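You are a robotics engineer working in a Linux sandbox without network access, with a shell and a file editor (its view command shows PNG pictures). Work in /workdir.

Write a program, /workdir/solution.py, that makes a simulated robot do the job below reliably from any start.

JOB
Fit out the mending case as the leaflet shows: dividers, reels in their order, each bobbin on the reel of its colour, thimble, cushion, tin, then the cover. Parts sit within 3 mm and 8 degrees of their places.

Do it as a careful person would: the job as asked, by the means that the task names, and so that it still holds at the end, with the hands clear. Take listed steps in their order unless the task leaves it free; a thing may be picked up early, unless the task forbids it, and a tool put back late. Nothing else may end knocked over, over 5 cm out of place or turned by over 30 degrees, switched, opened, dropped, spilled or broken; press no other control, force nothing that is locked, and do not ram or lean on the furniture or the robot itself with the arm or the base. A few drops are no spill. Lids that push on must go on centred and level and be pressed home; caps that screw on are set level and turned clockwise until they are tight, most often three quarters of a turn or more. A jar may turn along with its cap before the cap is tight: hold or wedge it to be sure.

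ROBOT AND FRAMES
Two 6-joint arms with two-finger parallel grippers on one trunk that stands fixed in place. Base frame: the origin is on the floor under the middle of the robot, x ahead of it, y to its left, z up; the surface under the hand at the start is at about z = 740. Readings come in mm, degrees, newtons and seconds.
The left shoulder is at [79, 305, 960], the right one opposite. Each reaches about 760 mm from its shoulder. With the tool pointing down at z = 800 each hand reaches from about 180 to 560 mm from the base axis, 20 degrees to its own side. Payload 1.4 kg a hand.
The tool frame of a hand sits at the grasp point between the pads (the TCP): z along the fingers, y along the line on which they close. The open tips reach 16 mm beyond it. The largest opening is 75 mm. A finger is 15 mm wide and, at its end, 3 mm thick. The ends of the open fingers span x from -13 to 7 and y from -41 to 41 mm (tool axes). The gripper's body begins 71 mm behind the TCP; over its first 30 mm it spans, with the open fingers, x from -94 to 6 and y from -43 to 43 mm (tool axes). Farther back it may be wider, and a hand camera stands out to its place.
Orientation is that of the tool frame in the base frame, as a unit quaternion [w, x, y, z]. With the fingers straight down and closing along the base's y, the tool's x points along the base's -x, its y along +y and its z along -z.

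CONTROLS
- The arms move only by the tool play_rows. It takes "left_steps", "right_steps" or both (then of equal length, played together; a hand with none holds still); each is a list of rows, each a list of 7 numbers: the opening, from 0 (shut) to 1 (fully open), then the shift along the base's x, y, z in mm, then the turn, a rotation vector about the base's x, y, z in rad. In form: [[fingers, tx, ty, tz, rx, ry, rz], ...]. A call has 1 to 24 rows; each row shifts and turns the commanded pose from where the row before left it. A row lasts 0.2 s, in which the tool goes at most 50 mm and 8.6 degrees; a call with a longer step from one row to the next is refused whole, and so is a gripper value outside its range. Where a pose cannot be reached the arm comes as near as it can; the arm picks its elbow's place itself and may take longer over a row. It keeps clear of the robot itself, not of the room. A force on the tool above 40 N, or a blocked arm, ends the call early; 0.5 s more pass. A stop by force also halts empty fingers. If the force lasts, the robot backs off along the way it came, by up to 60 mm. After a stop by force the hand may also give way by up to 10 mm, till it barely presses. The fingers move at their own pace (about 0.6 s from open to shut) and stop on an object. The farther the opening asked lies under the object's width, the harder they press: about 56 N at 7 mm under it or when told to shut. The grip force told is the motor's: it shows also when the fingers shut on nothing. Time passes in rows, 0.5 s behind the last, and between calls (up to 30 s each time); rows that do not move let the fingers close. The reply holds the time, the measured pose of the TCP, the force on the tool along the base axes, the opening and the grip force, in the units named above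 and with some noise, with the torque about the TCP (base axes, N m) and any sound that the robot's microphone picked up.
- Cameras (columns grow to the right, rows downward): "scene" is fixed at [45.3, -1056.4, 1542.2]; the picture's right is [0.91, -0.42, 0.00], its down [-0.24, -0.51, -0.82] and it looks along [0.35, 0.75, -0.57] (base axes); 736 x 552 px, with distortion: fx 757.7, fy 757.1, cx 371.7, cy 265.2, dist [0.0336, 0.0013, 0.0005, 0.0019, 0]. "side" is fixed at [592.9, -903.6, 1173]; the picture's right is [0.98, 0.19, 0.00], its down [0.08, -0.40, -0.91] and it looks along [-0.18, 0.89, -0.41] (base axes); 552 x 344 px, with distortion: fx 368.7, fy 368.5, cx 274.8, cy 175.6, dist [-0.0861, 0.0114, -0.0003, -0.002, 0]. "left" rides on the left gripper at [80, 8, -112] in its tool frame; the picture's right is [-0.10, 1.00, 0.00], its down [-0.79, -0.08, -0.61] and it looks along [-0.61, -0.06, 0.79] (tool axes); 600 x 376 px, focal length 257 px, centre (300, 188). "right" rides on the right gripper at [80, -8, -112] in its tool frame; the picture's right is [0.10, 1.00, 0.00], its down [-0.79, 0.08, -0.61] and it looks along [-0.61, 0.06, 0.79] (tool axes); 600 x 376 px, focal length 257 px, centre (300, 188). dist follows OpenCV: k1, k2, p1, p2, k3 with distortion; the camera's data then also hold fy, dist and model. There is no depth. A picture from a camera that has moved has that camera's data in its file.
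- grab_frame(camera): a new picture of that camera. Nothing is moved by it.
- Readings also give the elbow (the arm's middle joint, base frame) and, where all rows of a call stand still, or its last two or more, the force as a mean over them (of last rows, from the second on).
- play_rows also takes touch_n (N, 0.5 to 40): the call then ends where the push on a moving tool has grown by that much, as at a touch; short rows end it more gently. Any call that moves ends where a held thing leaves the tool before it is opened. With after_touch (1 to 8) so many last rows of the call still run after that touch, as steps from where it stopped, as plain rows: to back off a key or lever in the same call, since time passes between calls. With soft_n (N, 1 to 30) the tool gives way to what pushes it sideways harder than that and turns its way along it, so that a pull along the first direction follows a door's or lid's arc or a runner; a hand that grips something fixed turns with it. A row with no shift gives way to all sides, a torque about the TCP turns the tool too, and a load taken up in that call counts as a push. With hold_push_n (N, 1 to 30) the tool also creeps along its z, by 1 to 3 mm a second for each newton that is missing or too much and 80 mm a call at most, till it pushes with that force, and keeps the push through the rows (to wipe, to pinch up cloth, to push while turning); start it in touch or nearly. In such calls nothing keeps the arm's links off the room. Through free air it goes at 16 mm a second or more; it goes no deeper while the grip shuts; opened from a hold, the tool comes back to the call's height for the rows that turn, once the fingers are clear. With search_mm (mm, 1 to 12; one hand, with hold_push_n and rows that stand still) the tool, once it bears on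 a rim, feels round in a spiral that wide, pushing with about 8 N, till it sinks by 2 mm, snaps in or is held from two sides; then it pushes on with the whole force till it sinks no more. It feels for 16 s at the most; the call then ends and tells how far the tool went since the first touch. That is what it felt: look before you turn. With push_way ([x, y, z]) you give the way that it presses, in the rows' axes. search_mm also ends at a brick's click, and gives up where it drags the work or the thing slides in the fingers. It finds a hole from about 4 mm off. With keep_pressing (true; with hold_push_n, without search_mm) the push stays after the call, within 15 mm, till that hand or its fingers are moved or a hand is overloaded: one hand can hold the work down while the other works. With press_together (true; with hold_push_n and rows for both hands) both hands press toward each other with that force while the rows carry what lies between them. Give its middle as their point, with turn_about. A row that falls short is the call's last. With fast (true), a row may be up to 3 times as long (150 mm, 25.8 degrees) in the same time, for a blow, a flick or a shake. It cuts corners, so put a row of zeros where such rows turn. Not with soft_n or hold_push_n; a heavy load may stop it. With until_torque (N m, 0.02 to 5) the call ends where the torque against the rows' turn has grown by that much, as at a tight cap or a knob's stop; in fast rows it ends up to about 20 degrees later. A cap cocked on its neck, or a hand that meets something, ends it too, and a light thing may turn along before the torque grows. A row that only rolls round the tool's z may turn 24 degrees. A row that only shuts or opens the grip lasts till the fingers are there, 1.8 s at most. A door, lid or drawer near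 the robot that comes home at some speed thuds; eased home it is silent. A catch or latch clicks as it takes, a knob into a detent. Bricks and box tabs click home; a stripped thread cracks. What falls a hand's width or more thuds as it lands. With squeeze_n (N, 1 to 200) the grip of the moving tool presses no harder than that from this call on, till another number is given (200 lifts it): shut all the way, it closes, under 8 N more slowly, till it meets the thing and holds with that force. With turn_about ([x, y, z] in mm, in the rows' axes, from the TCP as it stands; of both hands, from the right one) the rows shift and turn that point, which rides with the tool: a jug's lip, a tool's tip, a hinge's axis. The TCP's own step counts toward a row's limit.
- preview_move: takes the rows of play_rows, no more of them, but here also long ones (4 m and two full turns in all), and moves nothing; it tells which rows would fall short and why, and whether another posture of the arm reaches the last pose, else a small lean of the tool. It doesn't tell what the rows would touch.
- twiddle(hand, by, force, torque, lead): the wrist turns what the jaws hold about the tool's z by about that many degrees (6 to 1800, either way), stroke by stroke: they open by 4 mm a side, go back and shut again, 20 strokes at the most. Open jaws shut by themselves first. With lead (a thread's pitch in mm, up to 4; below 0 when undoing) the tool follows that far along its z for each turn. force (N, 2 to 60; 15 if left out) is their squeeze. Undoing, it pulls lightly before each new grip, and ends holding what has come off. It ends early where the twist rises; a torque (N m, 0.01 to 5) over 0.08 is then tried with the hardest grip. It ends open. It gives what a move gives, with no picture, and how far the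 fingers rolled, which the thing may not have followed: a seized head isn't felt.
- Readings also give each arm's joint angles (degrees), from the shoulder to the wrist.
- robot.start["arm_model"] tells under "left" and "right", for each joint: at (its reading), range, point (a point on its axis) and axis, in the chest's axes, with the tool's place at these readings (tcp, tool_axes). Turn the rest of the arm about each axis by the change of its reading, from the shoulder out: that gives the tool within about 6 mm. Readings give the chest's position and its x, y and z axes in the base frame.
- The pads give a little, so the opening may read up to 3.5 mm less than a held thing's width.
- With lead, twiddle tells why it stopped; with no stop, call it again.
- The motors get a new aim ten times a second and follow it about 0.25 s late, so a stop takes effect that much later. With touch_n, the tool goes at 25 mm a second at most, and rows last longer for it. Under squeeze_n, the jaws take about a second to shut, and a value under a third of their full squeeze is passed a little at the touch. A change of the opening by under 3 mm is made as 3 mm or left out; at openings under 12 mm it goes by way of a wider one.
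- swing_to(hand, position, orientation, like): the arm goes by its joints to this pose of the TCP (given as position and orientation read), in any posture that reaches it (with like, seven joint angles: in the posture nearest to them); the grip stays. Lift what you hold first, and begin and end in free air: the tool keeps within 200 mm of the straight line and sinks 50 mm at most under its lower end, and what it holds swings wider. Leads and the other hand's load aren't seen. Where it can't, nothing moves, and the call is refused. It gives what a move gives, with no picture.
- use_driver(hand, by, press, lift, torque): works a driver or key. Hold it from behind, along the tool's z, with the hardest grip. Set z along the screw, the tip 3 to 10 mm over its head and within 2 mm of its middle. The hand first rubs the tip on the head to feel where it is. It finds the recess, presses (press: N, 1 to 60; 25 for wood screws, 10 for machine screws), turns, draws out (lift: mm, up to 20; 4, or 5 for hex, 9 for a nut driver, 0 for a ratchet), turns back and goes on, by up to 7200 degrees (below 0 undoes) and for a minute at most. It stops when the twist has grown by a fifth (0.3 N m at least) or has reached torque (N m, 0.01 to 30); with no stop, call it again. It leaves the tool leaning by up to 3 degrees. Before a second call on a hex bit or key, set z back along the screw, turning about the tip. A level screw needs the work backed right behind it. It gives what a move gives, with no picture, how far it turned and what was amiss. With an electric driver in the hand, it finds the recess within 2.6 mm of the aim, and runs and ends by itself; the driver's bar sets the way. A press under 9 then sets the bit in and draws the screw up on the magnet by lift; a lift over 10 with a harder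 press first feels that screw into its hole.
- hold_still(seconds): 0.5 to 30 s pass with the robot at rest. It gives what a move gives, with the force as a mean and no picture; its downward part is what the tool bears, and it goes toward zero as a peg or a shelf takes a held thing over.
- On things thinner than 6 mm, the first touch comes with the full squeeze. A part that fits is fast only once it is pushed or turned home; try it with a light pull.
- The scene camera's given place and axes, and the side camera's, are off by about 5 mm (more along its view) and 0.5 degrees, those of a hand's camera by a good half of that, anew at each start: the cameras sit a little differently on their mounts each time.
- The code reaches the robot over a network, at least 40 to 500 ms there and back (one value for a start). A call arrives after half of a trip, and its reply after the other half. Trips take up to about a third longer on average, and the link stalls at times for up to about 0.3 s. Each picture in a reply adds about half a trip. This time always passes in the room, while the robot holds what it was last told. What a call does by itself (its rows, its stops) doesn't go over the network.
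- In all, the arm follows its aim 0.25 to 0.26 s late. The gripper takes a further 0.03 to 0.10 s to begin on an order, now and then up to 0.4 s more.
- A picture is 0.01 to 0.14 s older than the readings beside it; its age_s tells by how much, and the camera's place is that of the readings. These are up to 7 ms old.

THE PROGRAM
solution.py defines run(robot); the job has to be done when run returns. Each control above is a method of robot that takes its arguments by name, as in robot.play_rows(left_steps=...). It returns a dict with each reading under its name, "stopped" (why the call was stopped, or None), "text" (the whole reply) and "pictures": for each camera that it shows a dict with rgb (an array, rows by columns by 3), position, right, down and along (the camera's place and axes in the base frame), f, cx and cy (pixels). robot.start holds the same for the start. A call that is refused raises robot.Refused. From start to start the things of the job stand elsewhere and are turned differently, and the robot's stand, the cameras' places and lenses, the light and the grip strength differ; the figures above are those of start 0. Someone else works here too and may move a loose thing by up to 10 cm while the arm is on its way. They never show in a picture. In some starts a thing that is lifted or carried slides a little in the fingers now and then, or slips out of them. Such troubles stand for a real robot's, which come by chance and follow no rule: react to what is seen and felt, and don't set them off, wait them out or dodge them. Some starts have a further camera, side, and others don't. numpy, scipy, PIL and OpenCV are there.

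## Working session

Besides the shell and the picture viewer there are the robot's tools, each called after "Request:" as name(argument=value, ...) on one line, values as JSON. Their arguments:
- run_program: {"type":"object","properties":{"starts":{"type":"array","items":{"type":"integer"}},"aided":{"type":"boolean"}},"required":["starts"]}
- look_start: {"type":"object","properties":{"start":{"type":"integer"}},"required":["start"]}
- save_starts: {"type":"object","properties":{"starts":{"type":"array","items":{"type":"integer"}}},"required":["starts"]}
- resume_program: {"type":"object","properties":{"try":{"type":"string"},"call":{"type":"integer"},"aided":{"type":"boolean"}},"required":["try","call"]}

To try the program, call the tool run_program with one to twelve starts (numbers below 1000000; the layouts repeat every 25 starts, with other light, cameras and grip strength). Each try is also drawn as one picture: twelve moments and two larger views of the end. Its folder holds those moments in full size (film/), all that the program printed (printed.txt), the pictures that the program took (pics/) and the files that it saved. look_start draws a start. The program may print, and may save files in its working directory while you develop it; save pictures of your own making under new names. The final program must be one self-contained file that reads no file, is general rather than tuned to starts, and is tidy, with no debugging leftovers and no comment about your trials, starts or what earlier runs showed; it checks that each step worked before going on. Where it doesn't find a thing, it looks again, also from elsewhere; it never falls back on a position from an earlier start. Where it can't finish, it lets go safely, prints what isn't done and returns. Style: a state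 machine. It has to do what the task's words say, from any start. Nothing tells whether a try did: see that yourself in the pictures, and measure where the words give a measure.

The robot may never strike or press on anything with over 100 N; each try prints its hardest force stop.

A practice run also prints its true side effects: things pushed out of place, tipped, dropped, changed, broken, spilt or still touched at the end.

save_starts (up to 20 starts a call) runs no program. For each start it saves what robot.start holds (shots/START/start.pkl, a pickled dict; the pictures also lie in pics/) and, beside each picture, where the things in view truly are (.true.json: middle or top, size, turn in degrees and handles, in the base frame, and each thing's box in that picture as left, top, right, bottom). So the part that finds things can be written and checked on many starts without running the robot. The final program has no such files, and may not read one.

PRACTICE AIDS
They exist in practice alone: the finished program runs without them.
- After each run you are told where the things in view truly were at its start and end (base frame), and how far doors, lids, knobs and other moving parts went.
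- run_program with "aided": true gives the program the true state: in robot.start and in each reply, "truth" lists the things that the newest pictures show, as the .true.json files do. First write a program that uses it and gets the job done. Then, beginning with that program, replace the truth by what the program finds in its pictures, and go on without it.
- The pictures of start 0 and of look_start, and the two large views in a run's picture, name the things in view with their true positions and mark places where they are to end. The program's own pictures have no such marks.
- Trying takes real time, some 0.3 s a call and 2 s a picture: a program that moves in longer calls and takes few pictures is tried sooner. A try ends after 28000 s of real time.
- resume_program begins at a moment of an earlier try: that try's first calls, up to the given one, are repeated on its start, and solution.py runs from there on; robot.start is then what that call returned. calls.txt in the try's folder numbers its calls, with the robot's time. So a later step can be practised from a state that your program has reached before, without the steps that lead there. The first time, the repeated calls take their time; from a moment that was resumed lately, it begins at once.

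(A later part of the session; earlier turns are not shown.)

```bash
cd /workdir/dev; wc -c src/*; cat src/70_job.py
```

```text
   319 src/00_head.py
  5809 src/10_geometry.py
 12098 src/20_vision.py
  6664 src/30_models.py
  2194 src/35_hand.py
  5948 src/40_kinematics.py
  3945 src/45_search.py
 22515 src/47_things.py
  9677 src/50_arm.py
 17158 src/60_bench.py
 18279 src/70_job.py
104606 total
# ---------------------------------------------------------------- the job

State = enum.Enum("State", "CALIBRATE SEARCH PLAN PULL_CASE PICK SET_DOWN HAND_OVER SEAT CHECK "
                           "TAKE_OUT RECOVER FINISH DONE")

# Views as (swivel, tilt, distance), and the points of the table to look at as (x, y, tilt).
CALIBRATION_VIEWS = ((0, 5, 260), (55, 0, 260), (25, 25, 280), (-25, 25, 280), (-55, 0, 260),
                     (0, 30, 380))
TABLE_POINTS = ((660, 100, 15), (660, 290, 15), (660, 480, 15), (480, 480, 5), (480, 290, 5),
                (480, 100, 5), (300, 100, 0), (300, 290, 0), (300, 480, 0))
CHECK_VIEWS = (None, (45, 15, 200), (-45, 15, 200), (0, 15, 240))
PLANS_PER_PART, SETBACKS_PER_PART, RESEATINGS = 40, 10, 2
SEATED_WITHIN = 4.3


class Job:
    """The state machine. Each state is the method of its name, which returns the next state."""

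    def __init__(self, robot):
        self.link = Link(robot)
        self.arms = [Arm(self.link, "right"), Arm(self.link, "left")]
        self.bench = Bench(self.arms)
        self.case = self.bench.case
        self.calibrated, self.station, self.move, self.pull = False, None, None, None
        self.last_seen, self.confirmed = {}, set()
        self.plans, self.setbacks = collections.Counter(), collections.Counter()
        self.attempts, self.doubts = collections.Counter(), collections.Counter()
        self.unchecked, self.grip_spoilt = False, False

    def run(self):
        state = State.CALIBRATE
        while state is not State.DONE:
            state = self.step(state)

    def step(self, state):
        try:
            return getattr(self, state.name.lower())()
        except Setback as setback:
            print(f"{state.name}: {setback}")
            stage = len(self.bench.left_to_do())
            self.setbacks[stage] += 1
            if self.setbacks[stage] > SETBACKS_PER_PART + 2:
                return self.report()
            giving_up = self.setbacks[stage] > SETBACKS_PER_PART
            return State.FINISH if giving_up else State.RECOVER

    # ---- states

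    def calibrate(self):
        """Learn each arm's errors from several views of the case."""
        calibration, landmark = Calibration(self.arms), None
        for arm in self.arms:
            for least_support, place in ((0.85, (400, 250)), (0.75, (330, 450)), (0.6, (500, 150))):
                if arm.find_fingers(least_support):
                    break
                self.look_at(arm, place * np.array([1, arm.sign]), 0, 0, 340)
            else:
                raise Setback(f"the {arm.side} hand's camera does not show its fingers")
        for arm in self.arms:
            self.glimpse_case(arm)
            views = 0
            for view in CALIBRATION_VIEWS:
                picture = self.look_at(arm, self.case.pose[:2, 3], *view)
                before, fit = self.case.pose, self.case.fit_roughly(picture)
                if not fit:
                    self.glimpse_case(arm)
                    continue
                if landmark is None or views and norm(difference(before, fit.pose)[3:5]) > 25:
                    landmark = calibration.new_landmark(fit.pose)
                calibration.add(landmark, arm, picture, fit)
                calibration.solve()
                self.case.put(standing(*calibration.landmarks[landmark]))
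                views += 1
            if views < 4:
                raise Setback(f"the {arm.side} hand saw too little of the case")
        self.calibrated = True
        return State.SEARCH

    def search(self):
        """Find what is missing: first where it was last seen, then all over the table."""
        bench = self.bench
        for pictures in self.ways_to_look():
            for thing in bench.missing():
                find = thing.find_again if thing in self.last_seen else thing.find
                if find(pictures, bench.screens(thing)):
                    was = self.last_seen.pop(thing, np.eye(4))
                    if thing in bench.parts and norm((was - thing.pose)[:2, 3]) < 8:
                        self.confirmed.add(thing)
            if not bench.missing():
                if bench.area is None:
                    bench.mark_area()
                return State.PLAN
        raise Setback("not found: " + ", ".join(thing.name for thing in bench.missing()))

    def plan(self):
        bench = self.bench
        if not self.calibrated:
            return State.CALIBRATE
        if bench.missing():
            return State.SEARCH
        if self.unchecked:
            return State.CHECK
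        if not bench.left_to_do():
            return State.FINISH
        due = bench.left_to_do()[0]
        self.plans[due] += 1
        if self.plans[due] > PLANS_PER_PART:
            raise Setback(f"there is no headway with the {due.name}")
        for part in (arm.load for arm in self.arms if arm.load):
            if part.toppled or part is due and not self.grip_spoilt:
                return self.begin(part, bench.plan_next(part))
            return self.begin(part, bench.plan_stopover(part))
        for part in (part for part in bench.parts if part.toppled):
            return self.begin(part, bench.plan_next(part))
        if self.station is None or norm(difference(self.station, self.case.pose)) > 12:
            path = bench.plan_station()
            if path is not None:
                loose = bench.loose_parts()
                for part in itertools.compress(loose, bench.in_the_way(path, loose)):
                    return self.begin(part, bench.plan_stopover(part, path))
                self.pull = bench.plan_pull(path)
                return State.PULL_CASE
            self.station = self.case.pose
        move = bench.plan_next(due)
        for part in () if move else bench.blockers(due):
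            return self.begin(part, bench.plan_stopover(part))
        return self.begin(due, move)

    def pull_case(self):
        """Slide the case over the table by one of its walls."""
        _, arm, grip, path = self.pull
        self.take_hold(arm, self.case, grip)
        for stop in np.array_split(path[1:], len(path) // 6 + 1):
            arm.glide(stop[-1] @ grip, 10)
            self.case.put(arm.pose @ inv(grip))
            self.measure(arm, self.case)
            if norm(difference(stop[-1], self.case.pose) * (2, 2, 2, 1, 1, 1)) > 22:
                break
        self.let_go(arm, self.case)
        self.measure(arm, self.case)
        return State.PLAN

    def pick(self):
        _, arm, part, source, grip, _, state = self.move
        if arm.load is not part:
            part.turn_to(source)
            self.take_hold(arm, part, grip)
            slide = to_twist(inv(arm.pose) @ part.pose @ grip) * (0, 1, 0, 1, 0, 1)
            part.put(arm.pose @ from_twist(slide) @ inv(grip), arm)
            arm.load, self.grip_spoilt = part, False
            arm.glide(arm.raised(arm.pose, 12), 6)
            arm.glide(arm.raised(arm.pose, 25), 13)
            self.measure_load(arm, arm.look())
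        return state

    def set_down(self):
        _, arm, part, _, _, spot, _ = self.move
        self.go(arm, arm.raised(spot @ inv(part.local), 30))
        self.measure_load(arm, arm.look())
        arm.glide(shifted(spot, 8 * EZ) @ inv(part.local), 12)
        arm.glide(shifted(spot, -(4 if self.grip_spoilt else 1.5) * EZ) @ inv(part.local), 4)
        part.come_to_rest()
        self.let_go(arm, part)
        self.measure(arm, part)
        return State.PLAN

    def hand_over(self):
        """Hold a divider up by its edges, so that the other hand can take it by its faces."""
        _, giver, part, _, _, target, _ = self.move
        taker, = set(self.arms) - {giver}
        self.go(giver, target @ inv(part.local))
        self.feel_load(giver)
        taker.set_jaws(36)
        taker.travel(part.pose @ pose(70 * EZ) @ part.offered, self.bench.obstacles(taker))
        for rise, tries in ((HOVER, 0), (0, 2)):
            part.follow(taker.look(), self.bench.screens(part))
            taker.settle(part.pose @ pose(rise * EZ) @ part.offered, [PINCH], 1.3, tries)
        taker.set_jaws(0, squeeze_n=part.squeeze)
        if not self.grips(taker, part.thickness):
            self.back_off(taker, 36)
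            raise Setback(f"the {taker.side} hand missed the {part.name}")
        part.put(taker.pose @ inv(part.offered), taker)
        part.rest, giver.load, taker.load, self.grip_spoilt = UPRIGHT, None, part, True
        self.back_off(giver, 44)
        return State.PLAN

    def seat(self):
        """Lower the part into its place, watching the case from the hand that holds the part."""
        _, arm, part, _, _, seat, _ = self.move
        self.go(arm, self.holding_at(shifted(seat, part.approach * EZ)))
        for _ in range(part.tries_per_grip):
            self.measure_load(arm, self.measure(arm, self.case))
            offset = part.offsets[self.attempts[part] % len(part.offsets)]
            over_entry, *stages = seat @ standing(*offset, 0) @ part.way_in()
            self.line_up(over_entry)
            self.attempts[part] += 1
            if self.lower(stages):
                arm.glide(arm.pose)
                part.put(self.case.pose @ seat, self.case)
                self.unchecked = True
                self.let_go(arm, part)
                return State.CHECK
            self.draw_out()
        self.grip_spoilt = True
        raise Setback(f"the {part.name} does not go in")

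    def check(self):
        """See that the part sits where it should, now that the hand has let go."""
        _, arm, part, *_ = self.move
        case_seen = False
        for view in CHECK_VIEWS:
            picture = self.look_at(arm, part.pose[:2, 3], *view) if view else arm.look()
            if self.case.follow(picture, self.bench.screens(self.case)):
                case_seen = True
                if part.sits(picture, self.bench.screens(part)):
                    print(f"in place: {part.name}")
                    self.unchecked = False
                    return State.PLAN
        if not case_seen:
            self.lose(self.case)
            raise Setback("the case is not where it was")
        self.unchecked = False
        self.doubts[part] += 1
        print(f"not seen in its place: {part.name}")
        return State.TAKE_OUT if self.doubts[part] <= RESEATINGS else State.PLAN

    def take_out(self):
        """Take a part that doesn't sit right out again, with the grip that let go of it."""
        _, arm, part, _, grip, _, _ = self.move
        self.go(arm, arm.raised(part.pose @ grip, 60))
        self.measure(arm, self.case)
        arm.settle(arm.raised(part.pose @ grip, HOVER), [PINCH], 1.3, 2)
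        arm.settle(part.pose @ grip, [PINCH], 1.3, 2)
        arm.set_jaws(0, squeeze_n=part.squeeze)
        if not self.grips(arm, part.width):
            self.lose(part)
            raise Setback(f"the {part.name} is not in the case")
        part.put(arm.pose @ inv(grip), arm)
        arm.load, self.grip_spoilt = part, True
        self.draw_out()
        return State.PLAN

    def recover(self):
        """Take stock of what the hands hold, and bring them up into free air."""
        for arm in self.arms:
            if arm.load and not self.grips(arm, arm.load.width):
                self.lose(arm.load)
                arm.load = None
            if not arm.load and arm.opening == 0:
                arm.set_jaws(max(arm.width + 10, 20))
            rise = TABLE + 125 - arm.pose[2, 3]
            if rise > 5:
                arm.glide(arm.raised(arm.pose, rise), 15)
        return State.PLAN

    def finish(self):
        """Put down what is still held, and take the hands away."""
        for arm in self.arms:
            if arm.load:
                while self.last_seen:
                    Thing.put(*self.last_seen.popitem())
                self.begin(arm.load, self.bench.plan_stopover(arm.load))
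                self.set_down()
        for arm in self.arms:
            arm.travel(arm.rest, self.bench.obstacles(arm))
        return self.report()

    def report(self):
        doubtful = [part for part, count in self.doubts.items() if count > RESEATINGS]
        names = [part.name for part in (*doubtful, *self.bench.left_to_do())]
        print("not done: " + ", ".join(names) if names else "the case is fitted out")
        return State.DONE

    # ---- looking

    def go(self, arm, target):
        """Move an arm, once the other one is out of the way."""
        for other in self.arms:
            if other is not arm and norm(difference(other.pose, other.rest)[3:]) > 40:
                other.travel(other.rest, self.bench.obstacles(other))
        arm.travel(target, self.bench.obstacles(arm))

    def look_at(self, arm, place, swivel, tilt, distance):
        point, obstacles = np.array([*place, TABLE]), self.bench.obstacles(arm)
        self.go(arm, arm.viewpoint(point, obstacles, swivel, tilt, distance))
        return arm.look()

    def glimpse_case(self, arm):
        """Find the case roughly, with an arm whose errors aren't known yet."""
        for place in ((540, 40), (680, 40), (400, 40), (540, 240 * arm.sign)):
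            picture = self.look_at(arm, place, 0, 10, 340)
            fits = [self.case.fit_roughly(picture, guess)
                    for guess in self.case.guesses([picture], ())]
            if any(fits):
                best = max(filter(None, fits), key=lambda fit: fit.merit)
                self.case.put(levelled(best.pose))
                return
        raise Setback("the case is not in sight")

    def ways_to_look(self):
        """Ever wider sets of pictures to search in."""
        for place in [frame[:3, 3] for frame in self.last_seen.values()]:
            arm = min(self.arms, key=lambda arm: arm.reach_to(place) + 150 * bool(arm.load))
            yield [self.look_at(arm, place[:2], swivel, 15, 280) for swivel in (-25, 25)]
        for swivel, back in ((0, 0), (30, 60), (-30, -60)):
            yield [self.look_at(arm, (x - back, y * arm.sign), swivel, tilt, 280)
                   for arm in self.arms[::-1] for x, y, tilt in TABLE_POINTS]

    def lose(self, thing):
        self.last_seen[thing], thing.rest = thing.pose, UPRIGHT
        thing.put(None)

    def measure(self, arm, thing):
        """Measure a thing anew, twice if it isn't as expected, and return the picture.

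        One that was just confirmed from elsewhere needn't show well.
        """
        for allowed in (4, np.inf):
            before, picture = thing.pose, arm.look()
            seen = thing.follow(picture, self.bench.screens(thing)) or thing in self.confirmed
            if seen and norm(difference(before, thing.pose)[3:]) < allowed:
                return picture
        self.lose(self.bench.rack if thing.holder is self.bench.rack else thing)
        raise Setback(f"the {thing.name} is not where it was")

    def feel_load(self, arm):
        if not self.grips(arm, arm.load.width):
            raise Setback(f"the {arm.load.name} has slipped out")

    def measure_load(self, arm, picture):
        self.feel_load(arm)
        if not arm.load.toppled:
            arm.load.follow_in_hand(picture, self.bench.screens(arm.load))

    # ---- handling

    def begin(self, part, move):
        if not move:
            self.station = None
            if part.holder is None:
                self.lose(part)
            raise Setback(f"no way was found to move the {part.name}")
        self.move = move
        return State.PICK

    @staticmethod
    def grips(arm, width):
        return width - min(4.5, 0.6 * width) < arm.width < width + 2.5

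    def take_hold(self, arm, thing, grip):
        arm.set_jaws(thing.opening)
        self.go(arm, arm.raised(thing.pose @ grip, 70))
        for rise, tries in ((HOVER, 0), (0, 2)):
            before = thing.pose
            self.measure(arm, thing)
            if norm(difference(before, thing.pose)[3:]) > 15:
                raise Setback(f"the {thing.name} has been moved")
            arm.settle(arm.raised(thing.pose @ grip, rise), [PINCH], 1.3, tries)
        self.confirmed.discard(thing)
        arm.set_jaws(0, squeeze_n=thing.squeeze)
        if not self.grips(arm, thing.width):
            raise Setback(f"the fingers missed the {thing.name}")

    def let_go(self, arm, thing):
        arm.set_jaws(thing.release)
        arm.load = None
        arm.glide(arm.raised(arm.pose, 15), 8)
        arm.glide(arm.raised(arm.pose, 50), 25)

    @staticmethod
    def back_off(arm, opening):
        arm.set_jaws(opening)
        arm.glide(arm.pose @ pose(-60 * EZ), 12)

    def holding_at(self, aim):
        """The tool's pose that holds the part at an aim in the case's frame."""
        return self.case.pose @ aim @ inv(self.move.part.local)

    def height_over(self, aim):
        return apply(inv(self.case.pose), self.move.part.pose[:3, 3])[2] - aim[2, 3]

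    def sight(self, aim):
        """How far the held part is out of line with an aim in the case."""
        arm, part = self.move.arm, self.move.part
        self.measure(arm, self.case)
        self.feel_load(arm)
        off = apply(inv(self.case.pose @ aim) @ part.pose, part.contacts) - part.contacts
        return norm(off[:, :2], axis=1).max()

    def line_up(self, aim):
        """Bring the part to the aim, as nearly in line as the joints' friction allows."""
        arm, part = self.move.arm, self.move.part
        for allowed in (1.0, 1.3, 1.6):
            arm.settle(self.holding_at(aim), apply(part.local, part.contacts), allowed, 3)
            if self.sight(aim) < allowed + 0.3:
                return

    def lower(self, stages):
        """Lower the part into its seat by stages; False if it catches on the way."""
        _, arm, part, _, _, seat, _ = self.move
        for stage in stages:
            arm.glide(self.holding_at(stage), 4)
            if stage[2, 3] > seat[2, 3] and self.height_over(stage) > 0.4 * part.nudge:
                return False
        self.sight(seat)
        return self.height_over(seat) < SEATED_WITHIN

    def draw_out(self):
        _, arm, part, _, _, seat, _ = self.move
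        arm.glide(shifted(arm.pose, (part.approach - self.height_over(seat)) * EZ), 8)


def run(robot):
    Job(robot).run()
```

```bash
cd /workdir/dev; cat src/60_bench.py; cat main.py
```

```text
# ---------------------------------------------------------------- the bench, and plans on it

ROBOT = [Solid.box((-200, 168), (-435, 435), (785, 852)),
         *(Solid.round(55, (850, 1000), (60, y)) for y in (-300, 300))]
TABLE_TOP = Solid.box((150, 1100), (-800, 800), (TABLE - 100, TABLE))
TOUCHED_TABLE = TABLE_TOP.at(pose(-2.5 * EZ))
UNSEEN_THINGS = Solid.box((150, 1100), (-800, 800), (TABLE - 100, TABLE + 90))
UNSEEN_LEAFLET = Solid.box((0, 400), (-700, 700), (0, 400)).at(pose((575, 0, TABLE), turn(EY, 30)))

# A part's way from its pose with a grip to a target, which is a seat in the case's frame, a free
# spot or a pose in the air, and the state that takes it there.
Move = collections.namedtuple("Move", "cost arm part source grip target state")
# The case's way over the table, with the hand on one of its walls.
Pull = collections.namedtuple("Pull", "cost arm grip path")


def cheapest(plans):
    plans = [plan for plan in plans if plan and np.isfinite(plan.cost)]
    return min(plans, key=lambda plan: plan.cost, default=None)


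def strain(arm, points):
    """How far the points lie outside of where the arm works with its fingers nearly upright."""
    reach = arm.reach_to(points)
    return np.maximum(reach - 525, 0) + 3 * np.maximum(260 - reach, 0)


def lowness(tools):
    """What it costs to tilt the hand so far that the camera or the fingers come near the table."""
    return 3 * np.maximum(np.abs(tilt_of(tools) - 10) - 36, 0)


def gap(frames, half_size, points):
    """How far the nearest of the points lies outside a rectangle at each of the frames."""
    least = np.full(frames.shape[:-2], np.inf)
    for first in range(0, len(points), 20):
        local = (points[first:first + 20, :2] - frames[..., None, :2, 3]) @ frames[..., :2, :2]
        least = np.minimum(least, norm(np.maximum(np.abs(local) - half_size, 0), axis=-1).min(-1))
    return least


def outline(thing):
    """Points that are spread over a thing's footprint."""
    corners = np.concatenate([solid.corners for solid in thing.shape()])[:, :2]
    flat = Solid([(*corner, z) for corner in corners for z in (0, 1)])
    return flat.surface(14)[:, :2]


class Bench:
    """What is known of the things, and the plans that follow from it."""

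    def __init__(self, arms):
        self.arms, self.parts = arms, parts_by_the_leaflet()
        self.dividers = [part for part in self.parts if isinstance(part, Divider)]
        self.case, self.rack = Case("case", self.dividers), Rack("rack", self.dividers)
        self.leaflet, self.cover = Leaflet("leaflet"), self.parts[-1]
        self.things = [self.case, self.leaflet, self.rack, *self.parts]
        self.area = None

    def left_to_do(self):
        return [part for part in self.parts if part.holder is not self.case]

    def missing(self):
        """The things whose place isn't known, those first that are easiest to tell apart."""
        things = [thing for thing in self.things if thing.local is None]
        return sorted(things, key=lambda thing: (
            thing is self.cover, -thing.width if isinstance(thing, RoundPart) else -np.inf))

    def on_table(self):
        return [thing for thing in self.things if thing.holder is None]

    def mark_area(self):
        """All that lies between the things is table."""
        self.area = ConvexHull(np.concatenate([outline(thing) for thing in self.on_table()]))

    def within_area(self, frames, half_size):
        corners = np.array(list(itertools.product(*around_middle(*half_size), [0], [1])))
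        points = (frames @ corners.T)[:, :2]
        return (self.area.equations[:, :2] @ points + self.area.equations[:, 2:] < 0).all((1, 2))

    def shapes(self, *but):
        return [solid for thing in self.things if thing not in but for solid in thing.shape()]

    def screens(self, thing):
        """The solids that may hide the thing from a camera."""
        held = [part for part in self.dividers if part.holder is thing]
        foot = thing.pose[2, 3] if thing.holder is self.case else TABLE
        return [solid for solid in self.shapes(thing, self.cover, *held)
                if solid.corners[:, 2].max() > foot + 2]

    def obstacles(self, arm):
        unseen = [UNSEEN_THINGS] if self.missing() else []
        if self.leaflet.pose is None:
            unseen.append(UNSEEN_LEAFLET)
        hands = [solid for other in self.arms if other is not arm
                 for solid in placed([*hand_solids(other.width), *WRIST_BODY], other.pose)]
        return [*ROBOT, TABLE_TOP, *unseen, *hands, *self.shapes(arm.load)]

    def effort(self, arm, tools, rise, opening, solids):
        """What it costs the arm to come down to each of these poses; infinite where it can't.

        At full stretch it may stop a little short.
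        """
        short = shifted(tools, 4 * arm.inward(tools))
        slack = np.minimum(*map(arm.kinematics.slack, (short, shifted(short, rise * EZ))))
        cost, able = np.full(slack.shape, np.inf), slack > 1
        if able.any():
            room = clearance(tools[able], hand_points(opening), ROBOT + solids, 9.0)
            roll = arm.kinematics.inverse(tools[able])[0][:, 5]
            tight = 5 * (9 - room) + np.maximum(20 - slack[able], 0) ** 2 / 8
            cost[able] = np.where(room > 1.2, tight + 0.1 * np.abs(roll), np.inf)
        return cost

    def ways_to_take(self, arm, part, source, grips):
        """The grips that the arm can take the part with, and each one's cost and turned source."""
        if arm.load is part:
            return inv(part.local)[None], np.zeros(1), source[None]
        sources = source @ part.turns
        tools = sources[:, None] @ grips
        solids = [TOUCHED_TABLE, *self.shapes(part), *placed(part.solids, source)]
        cost = self.effort(arm, tools, HOVER, part.opening, solids)
        cost += 150 * np.abs(tools[..., 2, 1])
        able = np.isfinite(cost).any(0) & (arm.load is None) & (part.holder not in self.arms)
        return grips[able], cost.min(0)[able], sources[cost.argmin(0)[able]]

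    def plan_move(self, part, source, spot=None, case=None):
        """The best move of a part to a free spot, or else to its seat in a case at that pose."""
        seating, case = spot is None, self.case.pose if case is None else case
        target = part.seat if seating else spot
        there = self.shapes(part)
        if seating:
            there = [solid for thing in self.things if self.case in (thing, thing.holder)
                     for solid in placed(thing.shape(), case @ inv(self.case.pose))]
        fitting, moves = part.grips[(part.too_steep(part.grips) < 20) | (not seating)], []
        for arm in self.arms:
            grips, take, sources = self.ways_to_take(arm, part, source, fitting)
            if len(grips):
                places = (case if seating else np.eye(4)) @ target @ part.turns[:, None] @ grips
                rise = part.approach if seating else HOVER
                leave = self.effort(arm, places, rise, part.release, there)
                total = (take + leave.min(0) + part.awkwardness(grips)
                         + 20 * seating * part.too_steep(grips))
                k = np.argmin(total)
                moves.append(Move(total[k], arm, part, sources[k], grips[k],
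                                  target @ part.turns[np.argmin(leave[:, k])],
                                  State.SEAT if seating else State.SET_DOWN))
        return cheapest(moves)

    def free_spots(self, part, yaws, case_path):
        """The spots for a part off the case's path; far or crowded ones cost more."""
        x, y, yaw = np.transpose([*itertools.product(range(240, 760, 20), range(-560, 561, 20),
                                                     yaws)])
        spots = pose(np.c_[x, y, np.full(len(x), TABLE)], turn(EZ, yaw))
        spots = spots[self.within_area(spots, part.half_size)]
        footprint = np.c_[outline(self.case), np.full(len(outline(self.case)), TABLE)]
        taken = [*((outline(thing), 0) for thing in self.on_table() if thing is not part),
                 *((apply(frame @ inv(self.case.pose), footprint), 10) for frame in case_path[1:]),
                 *((lane, 42) for lane in self.lanes(but=part))]
        room = np.min([gap(spots, part.half_size, points) - margin for points, margin in taken], 0)
        cost = 0.25 * norm((spots - part.pose)[:, :3, 3], axis=1) + 1.5 * np.maximum(50 - room, 0)
        return spots[room > 18], cost[room > 18]

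    def plan_stopover(self, part, case_path=None):
        """A move to a free spot off the case's path; its cost includes the way on to the seat."""
        if part.toppled:
            return self.plan_righting(part)
        case_path = self.case.pose[None] if case_path is None else case_path
        yaws = [0] if isinstance(part, RoundPart) else range(0, 180, 15)
        spots, cost = self.free_spots(part, yaws, case_path)
        places, source = spots[:, :3, 3], part.pose[:3, 3]
        for end in (source, (case_path[-1] @ part.seat)[:3, 3]):
            cost += np.min([strain(arm, places) + strain(arm, end) for arm in self.arms], 0)
        moves = []
        for _ in range(min(30, len(spots))):
            k = np.argmin(cost)
            move = self.plan_move(part, part.pose, spots[k])
            onward = move and self.plan_move(part, spots[k], case=case_path[-1])
            if onward:
                moves.append(move._replace(cost=move.cost + onward.cost + 40))
                if not part.too_steep(onward.grip):
                    break
            elif move and norm(places[k] - source) > 50:
                moves.append(move._replace(cost=1000 + cost[k]))
            cost += 60 * (norm(places - places[k], axis=1) < 45)
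            cost[k] = np.inf
        return cheapest(moves)

    def cheapest_move(self, arm, part, targets, costs, state):
        """The arm's best move of a toppled part to one of the targets, which have their costs."""
        grips, take, sources = self.ways_to_take(arm, part, part.pose, part.toppled_grips)
        if not len(grips) or not len(targets):
            return None
        if state is State.HAND_OVER:
            take[~part.leaves_room(grips)] = np.inf
        places = targets[:, None] @ grips
        leave = self.effort(arm, places, HOVER, part.opening, [TOUCHED_TABLE, *self.shapes(part)])
        total = costs[:, None] + take + leave + lowness(sources @ grips) + lowness(places)
        i, k = np.unravel_index(np.argmin(total), total.shape)
        return Move(total[i, k], arm, part, sources[k], grips[k], targets[i], state)

    def plan_righting(self, part):
        """A toppled part's move to a spot where the hand can tilt far to either side."""
        spots, cost = self.free_spots(part, range(0, 360, 30), ())
        moves = []
        for arm in self.arms:
            costs = cost + np.abs(arm.reach_to(spots[:, :3, 3]) - 400)
            best = np.argsort(costs)[:96]
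            moves += [self.cheapest_move(arm, part, spots[best] @ setting, costs[best] + extra,
                                         State.SET_DOWN) for extra, setting in part.settings()]
        return cheapest(moves)

    def plan_hand_over(self, divider):
        """A flat divider's move to where the other hand can take it by its faces."""
        *place, yaw, roll = np.transpose([*itertools.product(
            (340, 400, 460), (-60, 0, 60), (880, 930), range(0, 360, 30), (-45, 45))])
        targets = pose(np.transpose(place), turn(EZ, yaw) @ turn(EX, roll))
        moves = []
        for giver, taker in itertools.permutations(self.arms):
            tools = targets[:, None] @ pose(np.outer((0, 35, 70), EZ)) @ divider.offered
            costs = self.effort(taker, tools, 0, divider.opening, self.shapes(divider)).max(1)
            facing = np.isfinite(costs) & (targets[:, 1, 2] * taker.sign > 0.5)
            moves.append(self.cheapest_move(giver, divider, targets[facing], costs[facing],
                                            State.HAND_OVER))
        return cheapest(moves)

    def plan_next(self, part):
        """The part's move to its seat, unless it gets there better by way of a stopover."""
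        if part.toppled:
            move = isinstance(part, Divider) and self.plan_hand_over(part)
            return move or self.plan_righting(part)
        move = self.plan_move(part, part.pose)
        if move and not part.too_steep(move.grip):
            return move
        return cheapest([move, self.plan_stopover(part)])

    def in_the_way(self, paths, things):
        """For each path of the case, whether it comes too near each of the things."""
        ways = []
        for thing in things:
            gaps = gap(paths, self.case.half_size, outline(thing))
            ways.append(gaps.min(-1) < np.minimum(20, gaps[..., 0] - 2))
        return np.reshape(ways, (len(things), *paths.shape[:-3]))

    def loose_parts(self):
        return [thing for thing in self.on_table() if isinstance(thing, RoundPart)]

    def lane(self, part):
        """The points over which a hand comes in low if it has to reach far out for the part."""
        place = part.pose[:3, 3]
        arm = min(self.arms, key=lambda arm: arm.reach_to(place))
        far = part.holder is None and arm.reach_to(place) > 625
        return place + np.outer(range(60, 181, 20) if far else [], arm.inward(part.pose))

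    def lanes(self, but=None):
        return [lane for lane in map(self.lane, set(self.left_to_do()) - {but}) if len(lane)]

    def blockers(self, part):
        """The loose parts in the part's lane, the worst first."""
        room = {other: gap(other.pose, other.half_size, self.lane(part))
                for other in self.loose_parts() if other is not part}
        return sorted((other for other in room if room[other] < 60), key=room.get)

    def plan_station(self):
        """Where the case is best fitted out: within easy reach, and with little to be moved."""
        start = levelled(self.case.pose)
        x, y, yaw = np.array([(*start[:2, 3], 0), *itertools.product(
            range(340, 541, 20), range(-140, 161, 20), range(-60, 61, 15))]).T
        stations = pose(np.c_[x, y, np.full(len(x), TABLE)], turn(EZ, yaw + yaw_of(start)))
        paths = np.array([[start, *straight(start, station, 8)] for station in stations])
        loose = self.loose_parts()
        fixed = [thing for thing in self.on_table() if thing not in (self.case, *loose)]
        cost = (120 + 0.3 * norm(stations[:, :3, 3] - start[:3, 3], axis=1) + 1.5 * np.abs(yaw)
                + 45 * self.in_the_way(paths, loose).sum(0))
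        cost[self.in_the_way(paths, fixed).any(0) | ~self.within_area(stations, (105, 50))] = np.inf
        cost[0] = 0
        for lane in self.lanes():
            cost += 400 * (gap(stations, self.case.half_size, lane) < 35)
        for part in self.left_to_do():
            seats = (stations @ part.seat)[:, :3, 3]
            strains = [strain(arm, seats) for arm in self.arms]
            nearer = np.argmin([arm.reach_to(part.pose[:3, 3]) for arm in self.arms])
            cost += np.minimum(strains[nearer], strains[1 - nearer] + 45)
            cost[np.min(strains, 0) > 70] = np.inf
        dividers = [part for part in self.left_to_do() if isinstance(part, Divider)]
        for k in np.argsort(cost)[:np.isfinite(cost).sum()]:
            trials = stations[k] @ pose(np.zeros((1, 3)) if k == 0 else 12 * ring_directions(4))
            if all(self.plan_move(part, part.pose, case=trial)
                   for part in dividers[::-1] for trial in trials):
                if k == 0:
                    return None
                count = int(norm(difference(start, stations[k]) * (2, 2, 2, 1, 1, 1)) / 12) + 1
                return np.array([start, *straight(start, stations[k], count)])
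        raise Setback("there is no place for the case within reach")

    def plan_pull(self, path):
        """The grip on a wall that takes the case farthest along the path with the least twist."""
        case, pulls = self.case, []
        contents = [part for part in self.parts if part.holder is case]
        way = unit(apply(inv(path[0]), path[-1, :3, 3]))
        lever = np.abs(np.cross(case.grips[:, :3, 3], way)[:, 2])
        for arm in self.arms:
            if arm.load:
                continue
            first = self.effort(arm, path[0] @ case.grips, HOVER, case.opening, self.shapes())
            for k in np.flatnonzero(np.isfinite(first)):
                along = self.effort(arm, path @ case.grips[k], 0, case.opening,
                                    self.shapes(case, *contents))
                count = np.argmax(np.r_[np.isinf(along), True])
                if count > min(2, len(path) - 1):
                    cost = (first[k] + along[:count].max() + 0.4 * lever[k]
                            + 0.3 * abs(tilt_of(case.grips[k]) - 14)
                            + (count < len(path)) * (40 + 8 * (len(path) - count)))
                    pulls.append(Pull(cost, arm, case.grips[k], path[:count]))
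        if not pulls:
            raise Setback("no hand can take hold of the case")
        return cheapest(pulls)
"""dev wrapper: records, logs, checkpoints"""
import lib,os,time,json,builtins
from lib import *
from rec import Recorder
LOG=[None,None]
def log(*a): LOG[0] and print(LOG[1].n,*a,file=LOG[0],flush=True)
def wrap_(cls,name,after):
    f=getattr(cls,name)
    def g(self,*a,**k):
        r=f(self,*a,**k); after(self,r,*a,**k); return r
    setattr(cls,name,g)
def afit(self,r,picture,guess,others,reaches,*a):
    if JOB[0] and JOB[0].state!=State.SEARCH: log('   fit',self.name,len(reaches),f'{r.support:.2f} {r.count:.0f}',to_twist(inv(guess)@r.pose).round(1))
JOB=[None]
wrap_(Thing,'fit',afit)
wrap_(Job,'sight',lambda s,r,aim:log('  sight',round(r,1),to_twist(inv(s.case.pose@aim)@s.move.part.pose).round(1),'F',s.move.arm.sensed('ft_force'),'w',s.move.arm.width))
wrap_(Job,'lower',lambda s,r,aim:log('  lower',r,to_twist(inv(s.case.pose@s.move.target)@s.move.part.pose).round(1),'F',s.move.arm.sensed('ft_force')))
wrap_(Job,'take_hold',lambda s,r,arm,t,g:log('  hold',t.name,difference(t.pose@g,arm.pose).round(1),'F',arm.sensed('ft_force'),'w',arm.width))
wrap_(Thing,'put',lambda s,r,f,h=None:log('   found',s.name,f[:3,3].round(1),round(yaw_of(f),1)) if f is not None and JOB[0] and JOB[0].state==State.SEARCH else None)
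def say(*a):
    log('PRINT',*a)
    if not str(a[0]).startswith('in place'): builtins.print(LOG[1] and LOG[1].n,*a)
lib.print=say
def save(job,name):
    r=job.link.robot; rd=job.link.readings; job.link.robot=None; job.link.readings={k:v for k,v in rd.items() if k!='pictures'}
    pickle.dump(job,open(name,'wb')); job.link.robot=r; job.link.readings=rd
def load(path,robot):
    job=pickle.load(open(path,'rb')); job.link.robot=robot
    fresh=Bench(job.arms)
    for k,v in dict(plans=collections.Counter(),attempts=collections.Counter(),doubts=collections.Counter(),unchecked=False,grip_spoilt=False).items(): job.__dict__.setdefault(k,v)
    job.last_seen={k:(v if v.shape==(4,4) else standing(*v)) for k,v in job.last_seen.items()}
    job.bench.dividers=job.bench.case.dividers=job.bench.parts[:4]
    if job.move and isinstance(job.move.state,(bool,np.bool_)): job.move=job.move._replace(state=State.SEAT if job.move.state else State.SET_DOWN)
    for a in job.arms:
        if not hasattr(a,'aim'): a.aim=a.reading
    for old,new in zip(job.bench.things,fresh.things):
        old.__dict__.pop('model',None)
        for k,v in new.__dict__.items():
            if k not in('holder','local','dividers') and not(k in DYNAMIC and k in old.__dict__): old.__dict__[k]=v
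    return job
DYNAMIC=('rest',)
def drive(job,state,until=None,cks=True):
    JOB[0]=job
    while state is not State.DONE:
        job.state=state; m=job.move
        extra=''
        if state==State.PICK: extra=f'{m.part.name} {m.arm.side} tilt {tilt_of(m.grip):.0f} cost {m.cost:.0f} from {m.source[:2,3].round()} yaw {yaw_of(m.source):.0f} to {m.target[:2,3].round()} yaw {yaw_of(m.target):.0f} {m.state.name} rest {lean_of(m.part.rest):.0f} to {lean_of(m.target):.0f}'
        if state==State.PULL_CASE: p=job.pull; extra=f'{p.arm.side} {p.grip[:3,3].round()} tilt {tilt_of(p.grip):.0f} {p.path[0][:2,3].round()} by {difference(p.path[0],p.path[-1]).round()}'
        log('STATE',state.name,extra,f't={job.link.readings["time"]:.0f} cpu={time.process_time():.0f}')
        if cks: os.makedirs('ck',exist_ok=True); save(job,f'ck/{LOG[1].n}_{state.name}.pk')
        if until and until(job,state): return
        state=job.step(state)
def run(robot):
    cfg=json.load(open('/workdir/dev/cfg.json')); ck=cfg.get('ck')
    LOG[0]=open('log.txt','w'); LOG[1]=robot=Recorder(robot,int(os.path.basename(ck).split('_')[0]) if ck else 0)
    until=eval('lambda job,state:'+cfg.get('until','False'))
    try:
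        if cfg.get('exp'):
            import exps; job=load(ck,robot); JOB[0]=job; getattr(exps,cfg['exp'])(job,log)
        elif ck: job=load(ck,robot); drive(job,job.state,until)
        else: drive(Job(robot),State.CALIBRATE,until)
    except Exception as e:
        import traceback; log(traceback.format_exc()); builtins.print('CRASH',repr(e))
```

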